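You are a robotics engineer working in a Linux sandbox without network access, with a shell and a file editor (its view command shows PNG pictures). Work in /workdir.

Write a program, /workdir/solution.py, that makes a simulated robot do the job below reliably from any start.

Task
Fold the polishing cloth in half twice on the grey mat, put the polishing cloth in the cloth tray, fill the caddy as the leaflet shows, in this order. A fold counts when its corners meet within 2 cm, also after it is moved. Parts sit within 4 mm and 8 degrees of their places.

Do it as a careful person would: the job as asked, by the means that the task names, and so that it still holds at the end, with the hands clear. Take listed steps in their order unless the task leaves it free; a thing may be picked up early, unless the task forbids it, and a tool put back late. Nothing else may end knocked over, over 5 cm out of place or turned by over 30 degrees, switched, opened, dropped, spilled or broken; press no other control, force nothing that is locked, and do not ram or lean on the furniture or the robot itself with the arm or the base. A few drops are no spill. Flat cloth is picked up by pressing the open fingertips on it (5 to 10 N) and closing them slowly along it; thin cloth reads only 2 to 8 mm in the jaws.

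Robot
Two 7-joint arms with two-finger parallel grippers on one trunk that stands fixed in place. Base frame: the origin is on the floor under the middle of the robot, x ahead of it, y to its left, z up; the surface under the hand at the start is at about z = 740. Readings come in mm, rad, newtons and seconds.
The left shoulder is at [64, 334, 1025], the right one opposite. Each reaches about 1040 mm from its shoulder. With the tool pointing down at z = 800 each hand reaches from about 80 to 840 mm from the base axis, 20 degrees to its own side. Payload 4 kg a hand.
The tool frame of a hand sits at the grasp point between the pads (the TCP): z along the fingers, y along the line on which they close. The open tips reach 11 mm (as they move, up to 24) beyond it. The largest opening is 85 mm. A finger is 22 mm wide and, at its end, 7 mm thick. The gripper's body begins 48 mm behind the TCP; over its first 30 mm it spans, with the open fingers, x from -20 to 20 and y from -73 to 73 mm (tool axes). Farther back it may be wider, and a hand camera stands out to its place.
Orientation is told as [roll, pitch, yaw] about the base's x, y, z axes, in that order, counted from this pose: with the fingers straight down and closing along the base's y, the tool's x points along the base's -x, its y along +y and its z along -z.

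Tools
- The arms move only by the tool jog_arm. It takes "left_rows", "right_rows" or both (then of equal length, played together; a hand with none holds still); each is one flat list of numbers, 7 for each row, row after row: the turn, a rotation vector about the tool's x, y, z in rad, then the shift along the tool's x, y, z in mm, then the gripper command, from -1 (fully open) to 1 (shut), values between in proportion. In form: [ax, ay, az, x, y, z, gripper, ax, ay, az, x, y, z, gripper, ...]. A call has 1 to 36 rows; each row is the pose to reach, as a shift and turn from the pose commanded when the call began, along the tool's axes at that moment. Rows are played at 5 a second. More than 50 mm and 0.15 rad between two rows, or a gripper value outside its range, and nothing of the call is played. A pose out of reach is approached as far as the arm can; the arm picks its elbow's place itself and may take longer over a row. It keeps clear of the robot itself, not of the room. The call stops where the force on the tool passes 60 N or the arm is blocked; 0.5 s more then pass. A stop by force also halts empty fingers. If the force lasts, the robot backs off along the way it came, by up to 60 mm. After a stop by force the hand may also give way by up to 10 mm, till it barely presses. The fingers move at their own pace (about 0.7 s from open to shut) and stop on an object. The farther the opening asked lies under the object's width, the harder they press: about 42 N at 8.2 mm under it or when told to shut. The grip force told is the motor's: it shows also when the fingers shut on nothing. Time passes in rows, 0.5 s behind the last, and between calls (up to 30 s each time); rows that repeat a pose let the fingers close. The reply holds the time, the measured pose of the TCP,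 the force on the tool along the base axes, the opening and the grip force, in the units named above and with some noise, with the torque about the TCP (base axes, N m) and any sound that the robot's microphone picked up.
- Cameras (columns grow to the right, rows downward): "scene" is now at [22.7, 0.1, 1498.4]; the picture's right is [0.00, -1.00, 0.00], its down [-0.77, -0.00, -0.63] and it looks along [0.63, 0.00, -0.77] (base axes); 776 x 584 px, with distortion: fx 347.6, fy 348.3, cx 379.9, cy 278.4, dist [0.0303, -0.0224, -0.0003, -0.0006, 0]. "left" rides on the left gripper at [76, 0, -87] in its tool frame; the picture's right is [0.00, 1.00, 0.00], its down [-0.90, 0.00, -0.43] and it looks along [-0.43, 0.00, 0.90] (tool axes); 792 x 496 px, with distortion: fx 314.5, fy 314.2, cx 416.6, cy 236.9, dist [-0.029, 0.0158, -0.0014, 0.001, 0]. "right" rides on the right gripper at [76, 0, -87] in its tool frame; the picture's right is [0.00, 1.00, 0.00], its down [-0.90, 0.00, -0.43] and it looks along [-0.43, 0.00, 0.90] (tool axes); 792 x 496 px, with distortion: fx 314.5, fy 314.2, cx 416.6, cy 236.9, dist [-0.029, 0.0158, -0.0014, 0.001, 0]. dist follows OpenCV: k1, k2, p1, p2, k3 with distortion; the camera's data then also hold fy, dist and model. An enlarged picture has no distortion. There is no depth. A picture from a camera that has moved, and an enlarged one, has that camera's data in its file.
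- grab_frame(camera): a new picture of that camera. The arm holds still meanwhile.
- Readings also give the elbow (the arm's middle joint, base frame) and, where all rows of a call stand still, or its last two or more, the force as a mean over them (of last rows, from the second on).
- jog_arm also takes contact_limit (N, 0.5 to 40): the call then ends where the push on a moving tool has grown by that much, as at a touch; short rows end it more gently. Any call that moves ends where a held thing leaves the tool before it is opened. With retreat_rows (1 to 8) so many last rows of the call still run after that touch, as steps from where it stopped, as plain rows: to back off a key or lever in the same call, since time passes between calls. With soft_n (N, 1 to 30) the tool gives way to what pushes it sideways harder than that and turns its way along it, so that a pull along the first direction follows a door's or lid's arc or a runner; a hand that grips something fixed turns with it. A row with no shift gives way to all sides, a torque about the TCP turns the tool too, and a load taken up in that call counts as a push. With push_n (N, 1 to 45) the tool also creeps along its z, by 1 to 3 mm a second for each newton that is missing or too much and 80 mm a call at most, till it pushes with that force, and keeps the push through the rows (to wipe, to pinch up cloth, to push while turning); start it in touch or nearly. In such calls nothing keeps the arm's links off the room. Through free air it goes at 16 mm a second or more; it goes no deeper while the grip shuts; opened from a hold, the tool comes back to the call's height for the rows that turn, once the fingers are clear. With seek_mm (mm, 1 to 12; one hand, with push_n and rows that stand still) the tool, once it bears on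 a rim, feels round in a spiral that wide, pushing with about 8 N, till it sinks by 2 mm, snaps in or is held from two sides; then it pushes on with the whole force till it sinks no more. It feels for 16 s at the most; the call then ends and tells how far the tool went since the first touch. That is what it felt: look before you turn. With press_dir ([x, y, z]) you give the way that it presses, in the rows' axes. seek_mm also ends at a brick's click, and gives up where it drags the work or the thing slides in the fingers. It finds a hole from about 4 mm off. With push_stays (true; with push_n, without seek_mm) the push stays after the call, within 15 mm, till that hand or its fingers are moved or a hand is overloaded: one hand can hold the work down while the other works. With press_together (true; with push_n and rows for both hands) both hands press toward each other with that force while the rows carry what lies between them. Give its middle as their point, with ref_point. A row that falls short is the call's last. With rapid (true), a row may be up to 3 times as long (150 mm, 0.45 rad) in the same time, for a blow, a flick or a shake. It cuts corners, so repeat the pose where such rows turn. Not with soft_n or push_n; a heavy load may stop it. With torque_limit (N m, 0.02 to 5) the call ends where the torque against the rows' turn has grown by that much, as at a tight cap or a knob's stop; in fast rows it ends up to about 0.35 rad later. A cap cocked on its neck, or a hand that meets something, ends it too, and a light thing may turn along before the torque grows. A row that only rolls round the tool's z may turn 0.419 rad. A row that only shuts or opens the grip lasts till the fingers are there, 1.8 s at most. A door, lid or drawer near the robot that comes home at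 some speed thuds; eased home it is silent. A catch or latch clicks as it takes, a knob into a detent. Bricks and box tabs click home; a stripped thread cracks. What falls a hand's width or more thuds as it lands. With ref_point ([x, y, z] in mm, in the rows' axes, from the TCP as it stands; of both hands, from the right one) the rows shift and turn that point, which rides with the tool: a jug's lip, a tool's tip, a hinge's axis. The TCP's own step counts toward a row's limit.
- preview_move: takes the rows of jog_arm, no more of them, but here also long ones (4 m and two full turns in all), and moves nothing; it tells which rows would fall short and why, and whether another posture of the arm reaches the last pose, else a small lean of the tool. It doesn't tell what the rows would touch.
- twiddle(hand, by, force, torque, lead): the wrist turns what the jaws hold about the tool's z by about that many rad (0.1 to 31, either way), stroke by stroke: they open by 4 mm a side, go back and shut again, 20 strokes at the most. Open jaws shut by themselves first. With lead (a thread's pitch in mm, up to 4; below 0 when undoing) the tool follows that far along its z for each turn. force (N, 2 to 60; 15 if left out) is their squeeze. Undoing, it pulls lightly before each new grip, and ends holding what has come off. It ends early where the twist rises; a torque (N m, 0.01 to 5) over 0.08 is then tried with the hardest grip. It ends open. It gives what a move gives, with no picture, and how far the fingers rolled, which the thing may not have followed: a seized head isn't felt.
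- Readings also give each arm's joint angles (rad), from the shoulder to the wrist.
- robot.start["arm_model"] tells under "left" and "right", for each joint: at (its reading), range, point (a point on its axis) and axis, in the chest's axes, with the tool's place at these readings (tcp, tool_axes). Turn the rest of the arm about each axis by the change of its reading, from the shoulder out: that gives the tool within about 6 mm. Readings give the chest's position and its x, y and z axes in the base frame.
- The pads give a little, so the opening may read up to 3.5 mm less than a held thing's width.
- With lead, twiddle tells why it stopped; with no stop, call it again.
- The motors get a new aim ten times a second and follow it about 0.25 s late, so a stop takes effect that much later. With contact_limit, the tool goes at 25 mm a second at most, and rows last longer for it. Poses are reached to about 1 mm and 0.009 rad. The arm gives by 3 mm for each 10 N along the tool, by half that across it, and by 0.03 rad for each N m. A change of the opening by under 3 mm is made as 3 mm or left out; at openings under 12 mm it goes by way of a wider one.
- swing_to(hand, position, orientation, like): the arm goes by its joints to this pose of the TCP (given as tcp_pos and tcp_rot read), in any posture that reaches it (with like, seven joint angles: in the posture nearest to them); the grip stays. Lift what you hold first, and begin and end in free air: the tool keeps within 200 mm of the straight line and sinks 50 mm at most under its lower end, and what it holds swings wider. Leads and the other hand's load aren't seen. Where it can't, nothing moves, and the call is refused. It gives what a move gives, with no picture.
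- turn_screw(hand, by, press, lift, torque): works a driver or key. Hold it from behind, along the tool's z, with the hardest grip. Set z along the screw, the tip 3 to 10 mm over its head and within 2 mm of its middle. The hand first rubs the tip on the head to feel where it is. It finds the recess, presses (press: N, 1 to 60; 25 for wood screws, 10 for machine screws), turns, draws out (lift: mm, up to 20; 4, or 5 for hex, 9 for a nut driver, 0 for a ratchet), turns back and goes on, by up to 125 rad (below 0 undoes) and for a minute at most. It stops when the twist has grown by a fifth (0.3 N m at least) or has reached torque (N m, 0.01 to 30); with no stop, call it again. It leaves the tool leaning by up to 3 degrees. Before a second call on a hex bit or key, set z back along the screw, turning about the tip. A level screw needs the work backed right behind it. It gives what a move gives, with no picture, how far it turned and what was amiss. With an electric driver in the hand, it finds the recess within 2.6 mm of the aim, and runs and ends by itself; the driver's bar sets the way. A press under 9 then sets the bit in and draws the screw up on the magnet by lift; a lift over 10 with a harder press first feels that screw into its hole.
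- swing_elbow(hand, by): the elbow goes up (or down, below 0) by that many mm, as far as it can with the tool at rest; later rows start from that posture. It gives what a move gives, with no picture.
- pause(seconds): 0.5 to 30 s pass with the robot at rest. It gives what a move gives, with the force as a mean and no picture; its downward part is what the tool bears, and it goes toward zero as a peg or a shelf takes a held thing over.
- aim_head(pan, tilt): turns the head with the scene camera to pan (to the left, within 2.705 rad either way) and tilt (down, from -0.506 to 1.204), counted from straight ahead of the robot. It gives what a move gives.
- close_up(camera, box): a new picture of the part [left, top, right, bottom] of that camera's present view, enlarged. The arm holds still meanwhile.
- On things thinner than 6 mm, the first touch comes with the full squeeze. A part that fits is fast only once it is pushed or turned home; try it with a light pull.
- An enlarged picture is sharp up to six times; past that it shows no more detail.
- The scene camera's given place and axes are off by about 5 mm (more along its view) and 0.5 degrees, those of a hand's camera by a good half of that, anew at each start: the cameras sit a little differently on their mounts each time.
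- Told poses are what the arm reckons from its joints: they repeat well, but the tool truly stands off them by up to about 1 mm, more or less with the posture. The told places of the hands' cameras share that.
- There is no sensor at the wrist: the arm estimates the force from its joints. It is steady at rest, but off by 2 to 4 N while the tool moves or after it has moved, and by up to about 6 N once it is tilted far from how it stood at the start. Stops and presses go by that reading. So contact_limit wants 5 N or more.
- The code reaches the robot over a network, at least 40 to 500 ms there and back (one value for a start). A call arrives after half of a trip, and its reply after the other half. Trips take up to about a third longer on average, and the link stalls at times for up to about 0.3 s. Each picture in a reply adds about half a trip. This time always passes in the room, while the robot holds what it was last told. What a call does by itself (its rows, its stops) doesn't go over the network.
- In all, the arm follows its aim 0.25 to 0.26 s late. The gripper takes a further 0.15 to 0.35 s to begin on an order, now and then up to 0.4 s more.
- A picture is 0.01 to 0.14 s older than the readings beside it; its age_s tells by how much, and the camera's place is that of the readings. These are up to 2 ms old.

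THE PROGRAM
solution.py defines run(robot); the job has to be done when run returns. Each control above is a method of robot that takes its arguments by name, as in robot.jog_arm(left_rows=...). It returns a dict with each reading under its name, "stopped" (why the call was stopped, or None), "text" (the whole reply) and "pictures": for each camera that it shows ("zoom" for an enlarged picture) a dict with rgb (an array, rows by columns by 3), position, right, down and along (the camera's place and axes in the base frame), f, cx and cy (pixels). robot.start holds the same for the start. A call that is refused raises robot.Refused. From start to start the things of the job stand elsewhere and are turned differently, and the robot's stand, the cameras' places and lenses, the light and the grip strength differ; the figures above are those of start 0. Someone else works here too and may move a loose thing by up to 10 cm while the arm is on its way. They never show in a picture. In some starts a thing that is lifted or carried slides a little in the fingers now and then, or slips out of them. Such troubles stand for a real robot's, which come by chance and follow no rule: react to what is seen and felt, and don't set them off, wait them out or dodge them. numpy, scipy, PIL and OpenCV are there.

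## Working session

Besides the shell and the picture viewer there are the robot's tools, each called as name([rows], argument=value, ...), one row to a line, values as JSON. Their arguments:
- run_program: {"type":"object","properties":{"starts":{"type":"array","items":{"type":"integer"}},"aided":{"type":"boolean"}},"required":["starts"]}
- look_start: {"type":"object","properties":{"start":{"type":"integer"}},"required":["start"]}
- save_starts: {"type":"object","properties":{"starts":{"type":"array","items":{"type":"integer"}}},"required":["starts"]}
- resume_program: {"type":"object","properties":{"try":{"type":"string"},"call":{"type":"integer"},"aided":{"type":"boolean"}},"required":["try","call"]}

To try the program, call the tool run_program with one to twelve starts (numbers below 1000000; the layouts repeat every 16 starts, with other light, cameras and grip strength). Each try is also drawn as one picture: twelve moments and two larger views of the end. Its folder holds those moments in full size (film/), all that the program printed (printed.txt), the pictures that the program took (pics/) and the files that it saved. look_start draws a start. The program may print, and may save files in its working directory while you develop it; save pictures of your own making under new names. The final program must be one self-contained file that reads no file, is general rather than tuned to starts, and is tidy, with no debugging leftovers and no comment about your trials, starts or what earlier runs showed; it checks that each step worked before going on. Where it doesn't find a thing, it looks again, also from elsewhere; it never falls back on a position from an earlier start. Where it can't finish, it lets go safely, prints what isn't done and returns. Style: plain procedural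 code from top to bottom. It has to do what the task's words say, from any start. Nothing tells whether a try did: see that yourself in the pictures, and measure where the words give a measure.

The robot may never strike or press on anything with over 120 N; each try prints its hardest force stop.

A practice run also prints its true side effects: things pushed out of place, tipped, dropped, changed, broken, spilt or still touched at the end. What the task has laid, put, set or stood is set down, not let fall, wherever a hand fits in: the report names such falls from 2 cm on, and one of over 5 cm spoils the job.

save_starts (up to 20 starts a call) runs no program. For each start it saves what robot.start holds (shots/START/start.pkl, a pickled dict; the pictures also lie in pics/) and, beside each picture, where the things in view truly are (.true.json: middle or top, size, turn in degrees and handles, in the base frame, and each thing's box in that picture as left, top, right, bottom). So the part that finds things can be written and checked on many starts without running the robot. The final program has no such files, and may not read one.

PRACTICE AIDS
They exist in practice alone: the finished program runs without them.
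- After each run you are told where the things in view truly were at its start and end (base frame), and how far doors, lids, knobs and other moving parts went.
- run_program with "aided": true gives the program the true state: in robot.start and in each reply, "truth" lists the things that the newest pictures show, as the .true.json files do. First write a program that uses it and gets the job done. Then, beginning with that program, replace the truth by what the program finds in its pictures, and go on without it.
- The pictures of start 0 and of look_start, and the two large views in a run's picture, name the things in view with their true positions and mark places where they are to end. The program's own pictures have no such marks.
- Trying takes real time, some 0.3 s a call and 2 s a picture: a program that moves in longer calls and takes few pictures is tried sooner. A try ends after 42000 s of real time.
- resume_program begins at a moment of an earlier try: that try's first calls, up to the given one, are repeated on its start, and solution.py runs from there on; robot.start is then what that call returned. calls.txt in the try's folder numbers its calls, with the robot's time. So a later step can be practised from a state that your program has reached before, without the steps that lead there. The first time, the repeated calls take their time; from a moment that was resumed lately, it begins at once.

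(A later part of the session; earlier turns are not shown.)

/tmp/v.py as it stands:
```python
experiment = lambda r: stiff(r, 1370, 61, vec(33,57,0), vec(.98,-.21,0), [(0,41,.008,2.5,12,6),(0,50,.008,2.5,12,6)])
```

```bash
cd /workdir; cat src/f_parts.py
```

```text
# ---------------------------------------------------------------- the parts and the caddy

def is_seated(view, name):
    """Whether the view shows the part upright in its hole."""
    shape = [(shade, [(max(h, HOLE_DEPTH), r) for h, r in profile]) for shade, profile in PARTS[name]["shape"]]
    foot = hole(name)
    pixels = project(view, part_spheres(name, foot, Z)[:, :3])
    if pixels.min() < 0 or np.any(pixels >= view["rgb"].shape[1::-1]):
        return False
    margin = 32 * view["f"] / norm(foot - view["place"])
    score = matcher(view, PARTS[name]["colour"], [(shade, rings(profile)) for shade, profile in shape], pixels, margin)
    shift, quality = best_fit(lambda q: score(foot + level(q), np.eye(3)), (0, 0), (2, 2))
    note('seated', name, shift, quality) #dbg
    return quality > 0.5 and norm(shift) < 7


def look_down(p, radius=300):
    """A view of a place from the right hand, as nearly from above as the arm manages."""
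    travel("right", vec(min(p[0], 640), max(p[1], state["wall"] + 150), 1020), upright(X), state["gap"]["right"])
    return look("right", level(p, TABLE), radius)


def survey():
    """Find the caddy and the parts with the head, and from above where that fails or a part seems to have fallen."""
    for hand in HANDS:
        park(hand)
    missing = ["caddy", *PARTS]
    for spot in ("head", "caddy", (100, 200), (330, 200), (200, 480)):
        if spot == "head":
            view = look("scene", vec(state["front"] + 200, state["wall"] + 310, TABLE), 330)
        elif spot != "caddy" or "caddy" in state:
            view = look_down(state["caddy"][0] - 30 * X if spot == "caddy" else vec(state["front"], state["wall"]) + spot)
        if "caddy" in missing and (place := find_caddy(view)):
            state["caddy"] = place
            missing.remove("caddy")
        for name in [] if "caddy" in missing else list(missing):
            if is_seated(view, name):
                state["seated"].add(name)
                state["parts"].pop(name, None)
                missing.remove(name)
            elif (place := find_part(view, name)) and (name not in state["seated"] or norm(level(place[0] - hole(name))) > 15):
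                state["seated"].discard(name)
                state["parts"][name] = place
                missing.remove(name)
        if not missing:
            break
    note('survey', missing, *state.get('caddy', ()), sorted(n[:3] for n in state['seated']), *[x for p in state['parts'].values() for x in p]) #dbg
    need("caddy" not in missing, "the caddy is not to be seen")
    for name, (foot, axis) in list(state["parts"].items()):
        if name in missing:
            del state["parts"][name]
        elif axis[2] < 0.9 and name != "lens brush":
            state["parts"][name] = find_part(look_down(foot + 45 * axis, 110), name) or (foot, axis)


def grip_poses(name, foot, axis, lean, flip, depth=0.0):
    """Poses that hold the part with the tool leaning off its axis; the jaws close level."""
    if axis[2] > 0.9:
        sides = [heading(angle) for angle in np.arange(24) * np.pi / 12]
    else:
        sides = [unit(np.cross(axis, np.cross(axis, Z)))]
    point = foot + PARTS[name]["grip"] * axis
    for side in sides:
        z = np.sin(lean) * side - np.cos(lean) * axis
        x = flip * (np.cos(lean) * side + np.sin(lean) * axis)
        yield point - depth * z, np.column_stack([x, np.cross(z, x), z])


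def best_pose(poses, gap, others, near, rise):
    """The pose with most room round it and above it, and its merit."""
    def merit(p, R):
        room = min(clearance("right", p, R, gap, others), 18)
        if room > -20:
            room = min(room, clearance("right", p + rise * Z, R, gap, others), elbow_room("right", p + 170 * Z, R) + 10)
        return room + 10 * min(posture("right", p, R)[2], 0.45) - 1.5 * norm(turn_between(near, R))
    return max(((merit(p, R), p, R) for p, R in poses), key=lambda option: option[0])


def plan_grip(name, goal_axis, goal_foot):
    """The best way to take the part and bring it to its goal: merit, lean, flip, depth and the pose to take it."""
    part, (foot, axis) = PARTS[name], state["parts"][name]
    others, gap = obstacles(name), part["width"] + 20
    tall = part["shape"][-1][1][-1][0] - part["grip"] > 45
    if axis[2] > 0.9:
        leans = (0.55, 0.75) if tall else (0, 0.3, 0.55, 0.75)
    else:
        leans = (0.8, 1.0, 1.2) if goal_axis[2] > 0.9 else (np.pi / 2, 1.25, 1.9)
    plans = []
    for lean, flip in [(lean, flip) for lean in leans for flip in ((1, -1) if lean else (1,))]:
        if axis[2] > 0.9:
            depths = (0, 12) if lean and foot[1] < state["wall"] + 40 else (0,)
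        else:
            p, R = next(grip_poses(name, foot, axis, lean, flip))
            lowest = p[2] + tip_length(part["width"]) * R[2, 2] - 9 * abs(R[2, 0])
            depths = (max(TABLE + 2 - lowest, 0) / -R[2, 2],)
        for depth in depths:
            taking, p, R = best_pose(grip_poses(name, foot, axis, lean, flip, depth), gap, others, upright(X), 100)
            placing = best_pose(grip_poses(name, goal_foot, goal_axis, lean, flip, depth), gap - 6, others, R, 70)[0]
            merit = min(taking, placing) + 0.2 * max(taking, placing) - 5 * lean + flip - 6 * state["tried"].count((name, lean, flip))
            plans.append((merit, lean, flip, depth, p, R))
    return max(plans, key=lambda plan: plan[0])


def holds(name):
    return width("right") > PARTS[name]["squeeze"] + 2


def take(name, goal_axis, goal_foot):
    """Pick a part up, after a close look at it. Returns the lean, flip and depth of the grip."""
    part = PARTS[name]
    gap = part["width"] + 20
    for _ in range(4):
        merit, lean, flip, depth, p, R = plan_grip(name, goal_axis, goal_foot)
        note('plan', name, merit, lean, flip, depth, p, R[:, 2], R[:, 0]) #dbg
        need(merit > -10, f"the {name} can't be reached")
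        travel("right", p + 100 * Z, R, gap)
        old_foot, old_axis = state["parts"][name]
        old_point = old_foot + part["grip"] * old_axis
        places = (find_part(look(camera, old_foot + 55 * old_axis, 95), name) for camera in ("right", "scene"))
        place = next(filter(None, places), None)
        state["tried"] += [(name, lean, flip)] * (place is None)
        need(place is not None, f"the {name} is not where it was")
        foot, axis = state["parts"][name] = place
        point = foot + part["grip"] * axis
        if norm(point - old_point) < 14 and axis @ old_axis > 0.98:
            break
    else:
        raise Failed(f"the {name} won't stay put")
    R = spin(Z, 0 if axis[2] > 0.9 else bearing(axis) - bearing(old_axis)) @ R
    p = point - depth * R[:, 2]
    state["tried"].append((name, lean, flip))
    need(move({"right": [(p + 95 * Z, R)]}, hold=1), "the hand was stopped")
    state["aim"]["right"] = pose("right")
    need(move({"right": (p,)}, hold=1, contact_limit=9), f"the hand met something on its way to the {name}")
    move({"right": (None, None, part["squeeze"])}, hold=5)
    note('took', name, foot, axis, width('right'), state['now']['right_finger_force']) #dbg
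    need(holds(name), f"the jaws missed the {name}")
    state["tried"].pop()
    p, R = pose("right")
    state["held"] = name, R.T @ (foot - p) + Y * (R[:, 1] @ (p - point)), unit(R.T @ axis * vec(1, 0, 1))
    state["load"] = part_spheres(*state["held"])
    del state["parts"][name]
    need(move({"right": (p + 22 * Z,)}, step=15), f"the {name} slipped")
    return lean, flip, depth


def check_grip(views):
    """See whether the held part has slid in the jaws."""
    name, foot, axis = state["held"]
    p, R = pose("right")
    grip, across = PARTS[name]["grip"], np.cross(Y, axis)
    scores = []
    for view in views:
        pixels = project(view, part_spheres(name, p + R @ foot, R @ axis)[:, :3])
        pixels = np.clip(pixels, 0, np.array(view["rgb"].shape[1::-1]) - 1)
        area = 0.4 * PARTS[name]["width"] * grip * (view["f"] / norm(p - view["place"])) ** 2
        scores.append(part_matcher(view, name, pixels, 0.9 * view["f"] / norm(p - view["place"]), floor=area))

    def shifted(q):
        turned = spin(Y, q[2]) @ axis
        return foot + grip * (axis - turned) + q[0] * across + q[1] * axis, turned

    def likely(q):
        new_foot, new_axis = shifted(q)
        return sum(score(p + R @ new_foot, R @ new_axis) for score in scores) - 0.02 * np.sum(np.log1p((q / vec(2, 4, 0.05)) ** 2))

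    q, quality = max((best_fit(likely, np.zeros(3), size * vec(1, 1, 0.02)) for size in (4, -8)), key=lambda fit: fit[1])
    note('grip', name, q[:2], np.degrees(q[2]), quality, likely(np.zeros(3))) #dbg
    if quality > max(likely(np.zeros(3)) + 0.28, 0.5):
        state["held"] = name, *shifted(q)
        state["load"] = part_spheres(*state["held"])


def holding_pose(R, goal_foot):
    """The pose near R that has the held part upright with its foot at the goal."""
    _, foot, axis = state["held"]
    tipped = np.cross(R @ axis, Z)
    R = spin(tipped, np.arcsin(norm(tipped))) @ R
    return goal_foot - R @ foot, R


def let_go():
    """Open the jaws and draw the hand up."""
    name, state["held"] = state["held"][0], None
    move({"right": (None, None, min(width("right") + 15, OPEN))}, hold=3)
    p, R = state["aim"]["right"]
    rise = next(z for z in (100, 85, 70, 55, 0) if z == 0 or posture("right", p + z * Z, R)[2] > 0.05)
    need(move({"right": (p + rise * Z,)}, step=20, hold=1), f"the hand was stopped as it left the {name}")


def bring_over_hole(name, grip):
    """Carry the held part over its hole, and make sure that the caddy is still there. Returns the tool's rotation."""
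    def unmoved(place):
        return norm(place[0] - state["caddy"][0]) + 80 * abs(wrap(place[1] - state["caddy"][1])) < 4

    sure = False
    for _ in range(4):
        poses = grip_poses(name, hole(name), Z, *grip)
        R = best_pose(poses, PARTS[name]["width"] + 14, obstacles(), state["aim"]["right"][1], 70)[2]
        travel("right", *holding_pose(R, hole(name) + (HOLE_DEPTH + 20) * Z), state["gap"]["right"], name)
        views = [look(camera, hole(name) + 50 * Z, reach) for camera, reach in (("scene", 170), ("right", 110))]
        check_grip(views)
        fits = (fit_caddy(view, *state["caddy"]) for view in views)
        if sure or any(quality > 0.22 and unmoved(place) for place, quality in fits):
            return R
        park("right", name)
        place = find_caddy(look("scene", state["caddy"][0], 260))
        need(place is not None, "the caddy is not to be seen")
        sure, state["caddy"] = unmoved(place), place
    raise Failed("the caddy won't stay put")


def insert(name, grip):
    """Feel for the hole with light touches, the likeliest places first, and push the held part home."""
    home, R = holding_pose(bring_over_hole(name, grip), hole(name))
    steps = np.arange(-8, 8.1, 0.2)
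    spots = grid(steps, steps, 0).reshape(-1, 3)
    odds = (4 + np.sum(spots ** 2, axis=1) / 2.5 + (spots @ R[:, 1]) ** 2 / 2) ** -2.0
    rim = home[2] + HOLE_DEPTH
    hover = rim + 8
    for _ in range(45):
        spot = spots[odds.argmax()]
        need(move({"right": (level(home + spot, hover), R)}, step=6, hold=1) and holds(name), f"the {name} slipped")
        state["aim"]["right"] = pose("right")
        move({"right": [(level(home + spot, hover), R), (home + spot - 7 * Z,)]}, step=2, contact_limit=6)
        p = pose("right")[0]
        note('down', name, spot, p - home, width('right')) #dbg
        if home[2] + 3 < p[2] < rim - 5:
            move({"right": (None,)}, hold=5, push_n=14, press_dir=[float(v) for v in -R[2]])
        if pose("right")[0][2] < rim - 14:
            let_go()
            state["seated"].add(name)
            return
        hover = max(p[2], rim - 2) + 4
        for tried, share in ((level(p - home), 0.9), (spot, 0.3)):
            odds *= 1 - share * np.exp(-(np.linalg.norm(spots - tried, axis=1) / 1.1) ** 4)
    raise Failed(f"the {name} won't go into its hole")


def free_spots(name, allowed):
    """Places on the mat where the part could be set down with room round it, the nearest first."""
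    others = obstacles(name)
    here = state["parts"][name][0] if name in state["parts"] else pose("right")[0]
    spots = grid(state["front"] + np.arange(45, 460, 20), state["wall"] + np.arange(55, 640, 20), TABLE).reshape(-1, 3)
    spots = [p for p in spots if on_mat(p, 40) and allowed(p)]
    room = [distance(np.array([[*p + z * Z, PARTS[name]["width"] / 2] for z in (14, 60)]), others) for p in spots]
    costs = [norm(level(p - here)) + 6 * max(60 - r, 0) + max(norm(level(p - SHOULDER["right"])) - 620, 0) * 3
             + 3 * max(state["wall"] + 110 - p[1], 0) for p, r in zip(spots, room)]
    return [spots[k] for k in np.argsort(costs) if room[k] > 15]


def set_down(name, p, R):
    """Lower the held thing onto the mat at this pose and leave it."""
    travel("right", p + 22 * Z, R, state["gap"]["right"], name)
    move({"right": (p - 12 * Z,)}, step=5, contact_limit=5)
    need(pose("right")[0][2] < p[2] + 17, f"the {name} met something as it was lowered")
    move({"right": (pose("right")[0],)})
    let_go()


def best_goal(name, goals):
    """The merit of moving the part to the first of these places (foot, axis) that the hand can manage well, and that place."""
    return max(((min(plan_grip(name, axis, foot)[0], 8), (foot, axis)) for foot, axis in goals), key=lambda option: option[0], default=(-99, None))


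def shift_part(name, foot, axis):
    """Move a part to another place on the mat."""
    lean, flip, depth = take(name, axis, foot)
    poses = grip_poses(name, foot, axis, lean, flip, depth)
    set_down(name, *best_pose(poses, PARTS[name]["width"] + 14, obstacles(), state["aim"]["right"][1], 70)[1:])
    state["parts"][name] = foot, axis


def fill_hole(name):
    """Put a part into its hole. One that lies badly for that is first turned in the open."""
    need(name in state["parts"], f"the {name} is not to be seen")
    merit = plan_grip(name, Z, hole(name))[0]
    if state["parts"][name][1][2] < 0.9 and merit < 8:
        others = obstacles(name)
        spots = free_spots(name, lambda p: p[1] > state["wall"] + 300 and p[0] > state["front"] + 110 and p[1] < state["tray"][1] - 230)
        goals = [lying(name, *p[:2], np.pi * 0.85) for p in spots]
        better, goal = best_goal(name, [goal for goal in goals if distance(part_spheres(name, *goal), others) > 60][:4])
        if better > merit:
            shift_part(name, *goal)
    insert(name, take(name, Z, hole(name)))


def shift_caddy(shifts):
    """Carry the empty caddy by the first of these shifts whose way is clear. Returns whether there was one."""
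    (middle, angle), others = state["caddy"], obstacles("caddy")
    for shift in shifts:
        way = np.vstack([caddy_spheres(middle + k * shift, angle) for k in (0.5, 1)])
        if distance(way, others) > 4 and way[:, 1].min() > state["wall"] + 25:
            break
    else:
        return False
    poses = [tips_at(middle + along * heading(angle) - 20 * Z, pointed(upright(end * heading(angle)), heading(angle), lean), CADDY[1])[:2]
             for along in (-10, 15, -35, 40, -60) for end in (1, -1) for lean in (0, 0.3, -0.3)]
    gap = CADDY[1] + 20

    def merit(p, R):
        return min(best_pose([(p + way, R)], gap, others, upright(X), 100)[0] for way in (0, shift)) - norm(level(p - middle)) / 30

    p, R = max(poses, key=lambda at: merit(*at))
    note('caddy grip', shift, merit(p, R)) #dbg
    if merit(p, R) < 4:
        return False
    travel("right", p + 110 * Z, R, gap)
    place = find_caddy(look("right", middle, 130))
    if place is None or norm(place[0] - middle) > 4:
        return True
    need(move({"right": (p,)}, hold=1, contact_limit=9), "the hand met something on its way to the caddy")
    move({"right": (None, None, CADDY[1] - 8)}, hold=5)
    need(width("right") > CADDY[1] - 5, "the jaws missed the caddy")
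    carried = move({"right": [(p + 4 * Z,), (p + shift + 4 * Z,), (p + shift,)]}, step=8, hold=1, contact_limit=15)
    move({"right": (level(pose("right")[0], p[2]),)}, step=4)
    shift = level(pose("right")[0] - p)
    state["caddy"], state["caddy shift"] = (middle + shift, place[1]), state["caddy shift"] + shift
    move({"right": (None, None, gap)}, hold=3)
    need(move({"right": (pose("right")[0] + 90 * Z,)}, step=20) and carried, "the caddy met something on its way")
    return True
```

```bash
cd /workdir; cat dev/tf.py; python3 dev/tf.py 028; python3 dev/tf.py 039; python3 dev/tf.py 027; cat dev/build.sh; cat dev/v.sh; cat dev/res.py | head -40
```

```text
# tf.py RUN.. : transfer: W, lag of each layer, and what each rub round did in the tray
import sys; a=sys.argv[1:]; sys.argv=sys.argv[:1]
exec(open('/workdir/dev/pv.py').read())
import re
f=lambda v:'%3d,%3d'%tuple(np.round(v[:2]))
for run in a:
  for st in starts(run):
    S=[s for s in peeks(run,st) if s['k'] is not None]
    ev=[];n=0
    for l in open(f'/workdir/runs/{run}_start{st}/out.txt'):
        if l.startswith('#'): n=int(l.split()[0][1:])
        elif l.startswith('W 3') or l.startswith('W 2'): ev.append((n,l.split()[1],l.split()[2]))
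    T=[s for s in S if s['layers']==4 and s['hand']=='left']
    if not T: continue
    B=[s for s in S if s['layers']==4 and s['hand']=='right' and s['n']<T[0]['n']][-1]
    l=[s for s in S if s['layers']==2 and s['side']==1 and s['n']<B['n']][-1]; r=[s for s in S if s['layers']==2 and s['side']==-1 and s['n']<B['n']][-1]
    L=(r['want'][1],r['want'][0],l['want'][0],l['want'][1]); rel=lambda s:s['k'][list(L[1:])]-s['k'][L[0]]
    if norm(rel(B)[2])>35: continue
    print(st,'W2',[w for n,k,w in ev if k=='2' and l['n']<n<B['n']],'W3',[w for n,k,w in ev if k=='3' and B['n']<n<T[0]['n']],'pre',rel(B)[:,1].round().astype(int),'lag',(rel(T[0])-rel(B))[:,1].round().astype(int),'dx',(rel(T[0])-rel(B))[:,0].round().astype(int),'rubs',*[(rel(b)-rel(a))[:,1].round().astype(int) for a,b in zip(T,T[1:])])
1344 W2 ['4.90', '9.50'] W3 ['3.00'] pre [-4  3 -1] lag [ 7 14 20] dx [1 0 2] rubs [-1 -2 -5] [ 0  0 -3] [ 0 -1 -3]
1345 W2 ['3.10', '4.30'] W3 ['5.90'] pre [-7  3  1] lag [ 4 -2  8] dx [1 6 5] rubs [-3 -3 -5]
1346 W2 ['10.90', '3.10'] W3 ['7.50'] pre [-12  15   5] lag [ 7 13 22] dx [ -3  -8 -16] rubs [  0  -7 -23]
1348 W2 ['3.30', '3.70'] W3 ['3.30'] pre [-10   6   7] lag [11 23 24] dx [ 1 -6 -5] rubs [  0  -2 -12] [-3 -4 -8] [ 0 -3 -1]
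1349 W2 ['3.60', '3.60'] W3 ['2.70'] pre [ 1 17 -6] lag [-2 -6 10] dx [2 0 3] rubs [ 0  0 -1]
1352 W2 ['6.40', '5.30'] W3 ['2.80'] pre [-1  3  5] lag [ 3 27 30] dx [ 1 -1  5] rubs [  0 -10 -14] [ 0 -4 -8] [ 0  0 -3]
1355 W2 ['3.70', '4.10'] W3 ['5.40'] pre [-5  1 -4] lag [ 2 -5 -1] dx [1 4 8] rubs [0 2 5]
1357 W2 ['6.10', '5.10'] W3 ['6.50'] pre [-4  4  5] lag [ 6 20 21] dx [1 4 3] rubs [0 0 0] [ 0  0 -1] [0 0 0] [0 0 0] [ 0 -1  0]
1358 W2 ['12.10', '11.70'] W3 ['10.80'] pre [-7 10  1] lag [ 3  1 20] dx [-2 -1 -9] rubs [  0  -8 -17] [-4 -6 -5]
1360 W2 ['7.10', '11.50', '3.70'] W3 ['6.50'] pre [  7 -17 -11] lag [-3  6 16] dx [ 3 11 13] rubs [ 0 -1 -3] [ 0  0 -3]
1362 W2 ['9.10', '3.10'] W3 ['3.10'] pre [ 14 -24  -5] lag [-1 20 27] dx [3 4 4] rubs [ -5 -26 -41] [ 2 12 21] [-1 -3 -9]
1363 W2 ['5.00', '10.80', '3.20'] W3 ['5.80'] pre [ 17  -8 -12] lag [ 2  5 12] dx [ 3 12 13] rubs [-5 -5 -8] [0 0 0] [0 0 1] [0 0 3]
1365 W2 ['2.70', '4.50'] W3 ['3.30'] pre [ 4 15 19] lag [-2  6 13] dx [ 2  7 -2] rubs [  2 -17 -25] [ 1 -3 -1]
1366 W2 ['6.50', '3.60'] W3 ['10.90'] pre [-1 -3  0] lag [-1 -1 17] dx [-1  0 -5] rubs [  0  -6 -23]
1367 W2 ['3.60', '2.80'] W3 ['3.60'] pre [4 2 0] lag [-1  2 24] dx [ 2 10 -5] rubs [  1  -6 -24]
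1370 W2 ['3.10', '9.30', '7.10'] W3 ['8.40'] pre [ 1 -7 -8] lag [ 2  3 32] dx [ 3  7 -7] rubs [ -9 -16 -46] [ 1 13 21] [ -1  -5 -10]
1373 W2 ['3.30', '3.30'] W3 ['11.20'] pre [  2   1 -13] lag [-3 -6  6] dx [ 3  2 -4] rubs [0 2 3]
1375 W2 ['6.60', '3.10'] W3 ['4.90'] pre [ 10 -15  -8] lag [12 13 12] dx [ 8 14 14] rubs [-2 -3 -5]
#!/bin/bash
# dev/build.sh [experiment files]  -> solution.py with the spy;   dev/build.sh final -> clean solution.py
cd /workdir
if [ "$1" = final ]; then cat src/[a-y]_*.py | grep -v '#dbg$' > solution.py; else cat src/[a-y]_*.py "$@" src/z_dev.py > solution.py; fi
python3 -m py_compile solution.py && date
#!/bin/bash
# v.sh 'python line' files... : build an experiment
cd /workdir; echo "$1" > /tmp/v.py; shift; dev/build.sh dev/res.py "$@" /tmp/v.py


def restore(robot, run, st, n):
    d = f'/workdir/runs/{run}_start{st}/'; L = []
    with open(d + 'log.pkl', 'rb') as f:
        while len(L) < n: L.append(pickle.load(f))
    S = pickle.load(open('/workdir/shots/5/start.pkl', 'rb')); now = robot.start
    if 'left_tcp_pos' not in now: now = [e['r'] for e in L if 'left_tcp_pos' in e['r']][-1]
    for e in L:
        for t in e['r'].get('truth') or []: TRUTH.setdefault('_', 0); TRUTH[t['name']] = t
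    if 'state' in L[-1]: state.update(pickle.loads(L[-1]['state']))
    else:
        txt = open(d + 'out.txt').read(); F, W = map(float, re.search(r'calib .* (\S+) (\S+)\n', txt).groups())
        state.update(front=F, wall=W, origin=vec(*eval(re.search(r'origin (\S+)', txt).group(1))), parts={}, seated=set(), tried=[], held=None, pinching={},
                     fix=[e['fix'] for e in L if 'fix' in e][-1], tray=vec(*eval(re.search(r'calib (\S+)', txt).group(1))[0]), arms=S['arm_model']); state['tray turn'] = 0.
    state.update(robot=robot, now=S, cameras={})
    for hand in HANDS:
        view, (p, R) = view_of(S['pictures'][hand]), pose(hand)
        state['cameras'][hand] = dict(view, place=R.T @ (view['place'] - p), axes=view['axes'] @ R)
    state['cameras']['scene'] = view_of(robot.grab_frame(camera='scene')['pictures']['scene'])
    state['now'] = now; state['aim'] = {h: pose(h) for h in HANDS}; state['gap'] = {}
    for h in HANDS: state['gap'][h] = (1 - [e['kw'][h + '_rows'][-1] for e in L if h + '_rows' in e['kw']][-1]) * OPEN / 2
def K(tag):
    look('scene', level(true_corners().mean(0), 745) + 30 * X, 60 + np.ptp(true_corners()[:, 1]) / 2.6); k = true_corners()
    note('K', tag, k - state['origin'], round(TRUTH['polishing cloth']['top_z'] - 740), *[round(state['now'][h + '_wrist_force'][2], 1) for h in HANDS]); return k
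```

```bash
cd /workdir; ls runs 2>/dev/null | tail -3; ls; for d in $(ls -d */039_start* */028_start* 2>/dev/null); do echo $d $(grep -a -E '^taut' $d/out.txt 2>/dev/null | head -4 | awk '{printf "%d>%d ", $2,$3}'); done; cat dev/st.py; python3 dev/st.py 028
```

```text
039_start1375
040_start1370
041_start1370
__pycache__
dev
pics
runs
shots
solution.py
src
start0
view
runs/028_start1344 110>124 240>356 259>291
runs/028_start1345 122>142 278>359 258>306
runs/028_start1346 107>133 211>278 225>287
runs/028_start1347 97>131 273>357 255>281
runs/028_start1348 80>100 274>360 253>277
runs/028_start1349 190>305 194>240 293>380 228>268
runs/028_start1352 99>141 246>359 260>307
runs/028_start1354 102>125 212>331 247>279
runs/028_start1355 104>115 216>337 265>283
runs/028_start1357 112>143 215>334 269>318 209>282
runs/028_start1358 152>192 261>359 280>307
runs/028_start1359 99>125 242>319 237>305
runs/039_start1360 111>140 262>357 262>311
runs/039_start1362 105>114 250>365 258>289
runs/039_start1363 100>123 200>245 179>234 270>320
runs/039_start1364 83>203 272>375 287>356 250>301
runs/039_start1365 261>358 218>266 202>228 225>277
runs/039_start1366 109>112 191>312 222>260 247>367
runs/039_start1367 224>289 190>249 270>286 98>128
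runs/039_start1369 104>125 265>356 254>300 256>355
runs/039_start1370 100>139 245>363 203>248 165>202
runs/039_start1372 65>174 267>360 255>288 130>190
runs/039_start1373 107>137 234>343 260>289 96>122
runs/039_start1375 97>147 258>365 267>294
# st.py RUN : corner offsets through the stages (x,y rel. to L0; L2 rel. to L3 after fold 1)
import sys; a=sys.argv[1:]; sys.argv=sys.argv[:1]
exec(open('/workdir/dev/pv.py').read())
f=lambda v:'%3d,%3d'%tuple(np.round(v[:2]))
for run in a:
  for st in starts(run):
    S=[s for s in peeks(run,st) if s['k'] is not None]; groups=[]
    for s in S:
        stage=1 if s['layers']==2 else 2 if s['hand']=='right' else 3
        if not groups or groups[-1][0]!=stage: groups.append((stage,[]))
        groups[-1][1].append(s)
    for stage,G in groups:
        if stage==1:
            l=[s for s in G if s['side']==1]; r=[s for s in G if s['side']==-1]; L=(r[-1]['want'][1],r[-1]['want'][0],l[-1]['want'][0],l[-1]['want'][1])
            print(st,'1:',len(l),*[f"l {f(k[L[2]]-k[L[3]])} z{k[L[2]][2]-740:.0f} r {f(k[L[1]]-k[L[0]])} z{k[L[1]][2]-740:.0f} skew {(k[L[3]]-k[L[0]])[0]:.0f} |" for k in (l[0]['k'],l[-1]['k'])])
        else:
            print('    ',f'{stage}:',len(G),*[' '.join(f'{f(k[i]-k[L[0]])},{(k[i]-k[L[0]])[2]:2.0f} ' for i in L[1:])+f'={cdist(k,k).max():3.0f} |' for k in (G[0]['k'],G[-1]['k'])], 'err',f(G[-1]['top']-G[-1]['k'][L[3]]),'mem',f(G[-1]['corner']-G[-1]['k'][L[0]]))
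1344 1: 3 l -18,-22 z5 r  19,-15 z10 skew -11 | l   0, -4 z7 r  12, -6 z11 skew -8 |
     2: 2  10,  0,10   11,  3, 7   16, -1,13 = 21 |   4, -4, 6    6,  3, 7    6, -1,12 = 13 | err   0,  0 mem   3, -2
     3: 4   5,  3, 5    6, 17, 5    8, 19, 9 = 22 |   4,  2, 6    5, 14, 5    4,  8,12 = 16 | err   1,  0 mem   0,  1
1345 1: 2 l  -8,-22 z8 r  17, -8 z10 skew -2 | l  -1,-12 z7 r  10, -5 z11 skew 2 |
     2: 1   6, -7, 7   -2,  3, 3    5,  1,13 = 14 |   6, -7, 7   -2,  3, 3    5,  1,13 = 14 | err  -4, -1 mem   2, -1
     3: 2   7, -3, 7    4,  1, 6   10,  9,14 = 19 |   4, -6, 6   -2, -2, 4   -1,  4,15 = 16 | err   1,  2 mem  -2,  0
1346 1: 2 l  14,-15 z3 r -14, -2 z1 skew 11 | l  -4,-16 z1 r   4,-13 z2 skew 11 |
     2: 2   3,-12, 1   -5, 16,10   -1,  7,12 = 30 |   3,-12, 1   -6, 15, 9   -2,  5,12 = 30 | err  -3, -1 mem  -3, -1
     3: 2   0, -5, 2  -14, 28, 8  -18, 27,11 = 38 |   0, -5, 2   -2, 21, 9    2,  4, 9 = 27 | err  -1, -2 mem   0, -6
1347 1: 6 l -19,-19 z6 r  11, -6 z6 skew -6 | l  -1, -6 z3 r   6,  0 z12 skew 21 |
     2: 1   1,  2, 8    4, -2,10  119,116,11 =167 |   1,  2, 8    4, -2,10  119,116,11 =167 | err -115,-120 mem   0, -3
     3: 3   3,  0, 8    6, -6,11  117,132,14 =177 |  -2,  4, 8   -2,  1,11  118,136,13 =181 | err -121,-137 mem  -2, -1
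1348 1: 2 l  -3,-19 z9 r  17,-13 z11 skew 9 | l  -3,-17 z7 r  11,-11 z11 skew 14 |
     2: 3  11, -9,10   -8,  6, 3   -3, 15,17 = 29 |  11,-10,10   -9,  6, 2   -4,  7,15 = 27 | err   2, -8 mem   1, -2
     3: 4  12,  1,10  -15, 29, 0   -9, 31,14 = 40 |  10, -2, 9  -11, 20, 0   -3, 10,13 = 32 | err  -1, -1 mem  -2, -1
1349 1: 7 l -31, 12 z2 r  11, 17 z11 skew 18 | l   6,-15 z6 r   1,-10 z8 skew 28 |
     2: 2  -4, -1, 1  -10, 15,17    7, -6,16 = 27 |  -4,  1, 0  -12, 17,16    2, -6,15 = 27 | err   2, -1 mem   2, -7
     3: 2  -2, -1, 1  -12, 11,17    5,  4,14 = 24 |  -2, -1, 1  -13, 11,16    0,  3,14 = 23 | err   0, -1 mem  -3, -2
1352 1: 2 l -15,-22 z13 r  22,-12 z11 skew 6 | l  -3, -7 z10 r   9,  1 z12 skew 8 |
     2: 2   3, -1, 6   -2,  8, 6   -1, 12,10 = 16 |   3, -1, 6   -2,  3, 6   -1,  5,12 = 13 | err  -2,  2 mem   0,  1
     3: 4   4,  2, 5   -3, 30, 4    4, 35, 8 = 36 |   3,  2, 6   -3, 16, 3   -1, 10, 9 = 17 | err  -1, -1 mem  -1, -1
1354 1: 2 l  -5,-23 z9 r  17,-10 z11 skew 9 | l  -5,-18 z9 r  14, -9 z12 skew 11 |
     2: 1   7, -5, 8   -2,  5, 4  128,113,13 =171 |   7, -5, 8   -2,  5, 4  128,113,13 =171 | err -130,-109 mem   0,  1
     3: 2   8, -3, 7    9, -1, 8  126,137,15 =187 |   4,  1, 7    2,  4, 7  126,139,15 =188 | err -125,-136 mem  -1,  0
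1355 1: 3 l  -8,-13 z1 r   8, -4 z11 skew -13 | l  -4,-12 z2 r  13, -6 z11 skew -12 |
     2: 2   6, -5, 7    6,  2, 7   12,  2,16 = 20 |   6, -5, 7    5,  1, 7    7, -4,16 = 18 | err   1,  1 mem   6, -5
     3: 2   7, -3, 7    9, -4,10   15, -5,17 = 23 |   1, -3, 5   -4, -2, 7   -4,  0,16 = 16 | err   1,  0 mem  -1, -2
1357 1: 3 l -12,-42 z1 r  -9,-12 z16 skew 9 | l   0,-10 z3 r   0, -7 z7 skew 8 |
     2: 2  -3,  0, 5    8, 10,12    4, 12,13 = 18 |  -3, -4, 4    8,  4,11    4,  5,13 = 15 | err  -1,  1 mem   1,  1
     3: 6  -2,  2, 6   12, 24,11    7, 26,11 = 29 |  -2,  2, 6   12, 23,10    7, 25,11 = 28 | err  -1, -1 mem  -2,  0
1358 1: 2 l  18,-10 z3 r   5, -8 z11 skew 10 | l  -1,-11 z3 r   4, -9 z12 skew 13 |
     2: 3   2, -7, 8    4, 22,12   -4, 15,22 = 29 |   2, -7, 6   -4, 10,12   -2,  1,14 = 19 | err   0,  0 mem   0,  0
     3: 3   0, -4, 9   -5, 11,14  -11, 21,12 = 27 |   6, -8, 5    2, -3,12    0, -1,14 = 14 | err   0, -2 mem   0, -3
1359 1: 4 l -13,-17 z11 r  18, -4 z11 skew 2 | l  -1, -3 z7 r   7, -1 z11 skew 6 |
     2: 2   1,  3, 7    4,  4, 8  108,118,13 =160 |   1,  2, 7    3,  4, 8  108,119,12 =161 | err -109,-120 mem   3, -3
     3: 2   4,  1, 7    7, -1, 7  110,118, 6 =161 |   4,  2, 7    6,  0, 8  112,120, 6 =164 | err -108,-122 mem  -1,  0
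```

```bash
cd /workdir; python3 dev/st.py 039; diff <(sed -n '/^def draw_into_tray/,/^def put_in_tray/p' dev/src_ctx12/g_cloth.py) <(sed -n '/^def draw_into_tray/,/^def put_in_tray/p' src/g_cloth.py); grep -a FAILED runs/039_start*/out.txt | sed 's/runs.039_start//; s/.out.txt//' | cut -c1-110
```

```text
1360 1: 2 l  -1, -8 z6 r  13,  2 z6 skew -19 | l   1, -3 z5 r   5,  5 z4 skew -16 |
     2: 2   0,  7, 7   11,-17, 0   12,-11,15 = 27 |  -1,  7, 7   10,-17, 0    5,-11,17 = 27 | err  -2,  6 mem   1, -6
     3: 3   2,  4, 6   21,-11, 5   18,  5,13 = 24 |   2,  4, 8   19,-12, 4    3, -1,18 = 24 | err   1,  4 mem  -1,  0
1362 1: 2 l -16,-12 z8 r   7, -2 z6 skew -7 | l   4,  2 z10 r  -1,  7 z9 skew -5 |
     2: 3  -3, 14, 6   15,-25, 0    8,-15,11 = 43 |  -3, 14, 6   14,-24, 0   -4, -5,13 = 42 | err  -1, -1 mem  -1, -3
     3: 4   0, 13, 8   18, -4, 9    0, 22,15 = 32 |  -1,  9, 7   16,-21, 1   -1, -7,15 = 35 | err   1,  1 mem  -3, -2
1363 1: 8 l  -8,  7 z2 r  10,-19 z3 skew -5 | l   5, -3 z3 r  25, 20 z10 skew -22 |
     2: 1  27, 17, 2    7, -8, 6    6,-12,17 = 39 |  27, 17, 2    7, -8, 6    6,-12,17 = 39 | err   1,  2 mem   1, -5
     3: 5  30, 19, 2   19, -3,16   19,  0,25 = 36 |  17, 14, 2   -9, -8, 5   -4, -4,14 = 34 | err   2,  1 mem   0,  1
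1364 1: 3 l  26,  7 z5 r -22,  9 z10 skew -11 | l   7,  8 z9 r -21,  9 z9 skew -31 |
     2: 3 -32, 18,-3  -18,  9, 1    3, 38,-3 = 40 | -30, 19,-4  -20,  6,-1  -10, 47, 1 = 48 | err -10,-30 mem -18, 15
     3: 2 -29, 19,-7  -20, 10, 1   -8, 59,-1 = 60 | -29, 19,-1  -24,  5, 3  -12, 52, 2 = 53 | err -11,-29 mem -29, 21
1365 1: 4 l  33, -3 z3 r -34, 13 z1 skew -25 | l  18,-10 z4 r -17,  3 z1 skew -40 |
     2: 1 -16,  4,-5    0, 15,12  -15, 19, 7 = 26 | -16,  4,-5    0, 15,12  -15, 19, 7 = 26 | err  -2,  0 mem -16, 20
     3: 3 -14,  2,-6    7, 21,10  -17, 32, 4 = 36 | -14,  5,-3  -10,  1,11  -18,  6,12 = 22 | err   1,  1 mem -14,  3
1366 1: 11 l  31, 25 z2 r  -2,  8 z1 skew -26 | l   7, -4 z20 r   5, -1 z23 skew -9 |
     2: 2  -2, -1, 3    9, -3, 2   -2,  3, 3 = 13 |  -2, -1, 2    9, -3, 2    0,  0, 3 = 11 | err  -3,  0 mem  -1,  2
     3: 2  -3, -2, 5    9, -4, 4   -5, 17, 3 = 25 |  -3, -2, 3    7,-10, 1    0, -6, 3 = 13 | err  -3,  3 mem  -3,  1
1367 1: 11 l  14,308 z1 r   4,308 z1 skew -4 | l   1, -8 z6 r -16,  0 z1 skew -52 |
     2: 4 -19,  5, 0  -12,  3, 9   -3,-11, 8 = 24 | -20,  4, 0  -25,  2, 2  -18,  0, 9 = 25 | err  -1, -3 mem -13,  4
     3: 2 -18,  3, 0  -15,  4, 9  -23, 24, 9 = 34 | -18,  4, 0  -17, -2, 3  -21,  0, 8 = 22 | err  -1, -1 mem -20,  2
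1369 1: 16 l  20, 19 z1 r -27,-13 z6 skew -57 | l   3,-35 z1 r -19,-12 z7 skew -54 |
1370 1: 5 l  17, -8 z6 r  -7, -1 z1 skew -9 | l   1,-10 z6 r  22,  1 z3 skew 1 |
     2: 4  22,  1, 2    9, -6, 8   19, -9,12 = 24 |  18,  1, 2    3, -7, 9    1, -8,14 = 23 | err   1,  2 mem   4,  1
     3: 4  21,  3, 2   10, -4,13   -6, 24,23 = 40 |  -1, -6, 2    9,-12, 6    3,-11,10 = 16 | err   0,  3 mem  -1,  0
1372 1: 5 l -11,314 z1 r -27,309 z4 skew -3 | l  -3, -2 z14 r   0, -6 z5 skew -27 |
     2: 3  -3, -2, 3   17, 14, 5   21, 45, 9 = 53 |  -7, -3, 0    5,  9, 5   12, 37, 7 = 45 | err  -9,-32 mem   5,  4
     3: 3  -4,  0, 3    8, 12, 6   14, 44, 6 = 48 |  -5, -1, 0    2,  0, 3   -1, 20, 7 = 22 | err  -8,-29 mem  -6, -7
1373 1: 6 l   1,  2 z1 r  31, 15 z1 skew 61 | l   2,  2 z15 r  -5,  6 z11 skew 15 |
     2: 3  -6,  2, 3  -20, -8, 0   20,-20,13 = 44 |  -5,  2, 4  -24,  1, 0   15,-13,14 = 44 | err -18,  9 mem  -1,  1
     3: 2  -2, -1, 3  -22, -5, 0   11, -7,12 = 35 |  -4, -1, 2  -31, -3, 0  -22, -4, 8 = 31 | err   0, -2 mem -23, -5
1375 1: 2 l -10,-12 z1 r   1,  6 z4 skew -13 | l   3,  0 z3 r  -2, 11 z8 skew -12 |
     2: 3  -5, 10, 6    3,-15, 8   -6, -7,10 = 26 |  -5, 10, 6    3,-15, 8    0, -8,10 = 26 | err   1,  1 mem  -1,  0
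     3: 2   3, 22, 7   17, -2, 7   14,  4,10 = 28 |   0, 20, 4    9, -5, 7   -1, -1, 9 = 27 | err   1,  0 mem  -1,  0
1363:FAILED fold_cloth a layer of the cloth flipped over
1364:FAILED fold_cloth the cloth slipped
1365:FAILED fold_cloth the cloth slipped
1365:FAILED fold_cloth a finger met something on its way to the cloth
1365:FAILED fold_cloth a finger met something on its way to the cloth
1365:FAILED fold_cloth the fingers can't get hold of the cloth
1365:FAILED fold_cloth the cloth slipped
1366:FAILED fold_cloth the right elbow would come too near the wall
1366:FAILED fold_cloth a finger met something on its way to the cloth
1367:FAILED fold_cloth the cloth slipped
1367:FAILED fold_cloth the cloth slipped
1367:FAILED fold_cloth a layer of the cloth flipped over
1367:FAILED fold_cloth a layer of the cloth flipped over
1367:FAILED fold_cloth a layer of the cloth flipped over
1369:FAILED fold_cloth a layer of the cloth flipped over
1369:FAILED fold_cloth a hand was stopped on its way to the cloth
1369:FAILED fold_cloth the cloth slipped
1369:FAILED fold_cloth the cloth slipped
1369:FAILED fold_cloth a finger met something on its way to the cloth
1369:FAILED fold_cloth a layer of the cloth flipped over
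1369:FAILED fold_cloth a hand was stopped on its way to the cloth
1369:FAILED attempt a hand was stopped on its way to the cloth
1370:FAILED fold_cloth the fingers can't get hold of the cloth
1370:FAILED fold_cloth a hand was stopped on its way to the cloth
1370:FAILED fold_cloth a finger met something on its way to the cloth
1370:FAILED fold_cloth the cloth lies against the tray
1372:FAILED fold_cloth a layer of the cloth flipped over
1372:FAILED fold_cloth the cloth slipped
1372:FAILED fold_cloth the cloth won't lie flat
1372:FAILED return_caddy the hand met something on its way to the caddy
1373:FAILED fold_cloth a layer of the cloth flipped over
1373:FAILED fold_cloth the fingers can't get hold of the cloth
1373:FAILED fill_caddy the right arm was stopped on its way
1373:FAILED fill_caddy the dust blower can't be reached
1373:FAILED fill_caddy the dust blower can't be reached
1373:FAILED fill_caddy the dust blower can't be reached
1373:FAILED fill_caddy the dust blower can't be reached
1373:FAILED fill_caddy the dust blower can't be reached
1373:FAILED fill_caddy the dust blower can't be reached
1373:FAILED fill_caddy the dust blower can't be reached
1373:FAILED fill_caddy the dust blower can't be reached
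1373:FAILED fill_caddy the dust blower can't be reached
1373:FAILED fill_caddy the dust blower can't be reached
1373:FAILED fill_caddy the dust blower can't be reached
1373:FAILED attempt the dust blower can't be reached
```

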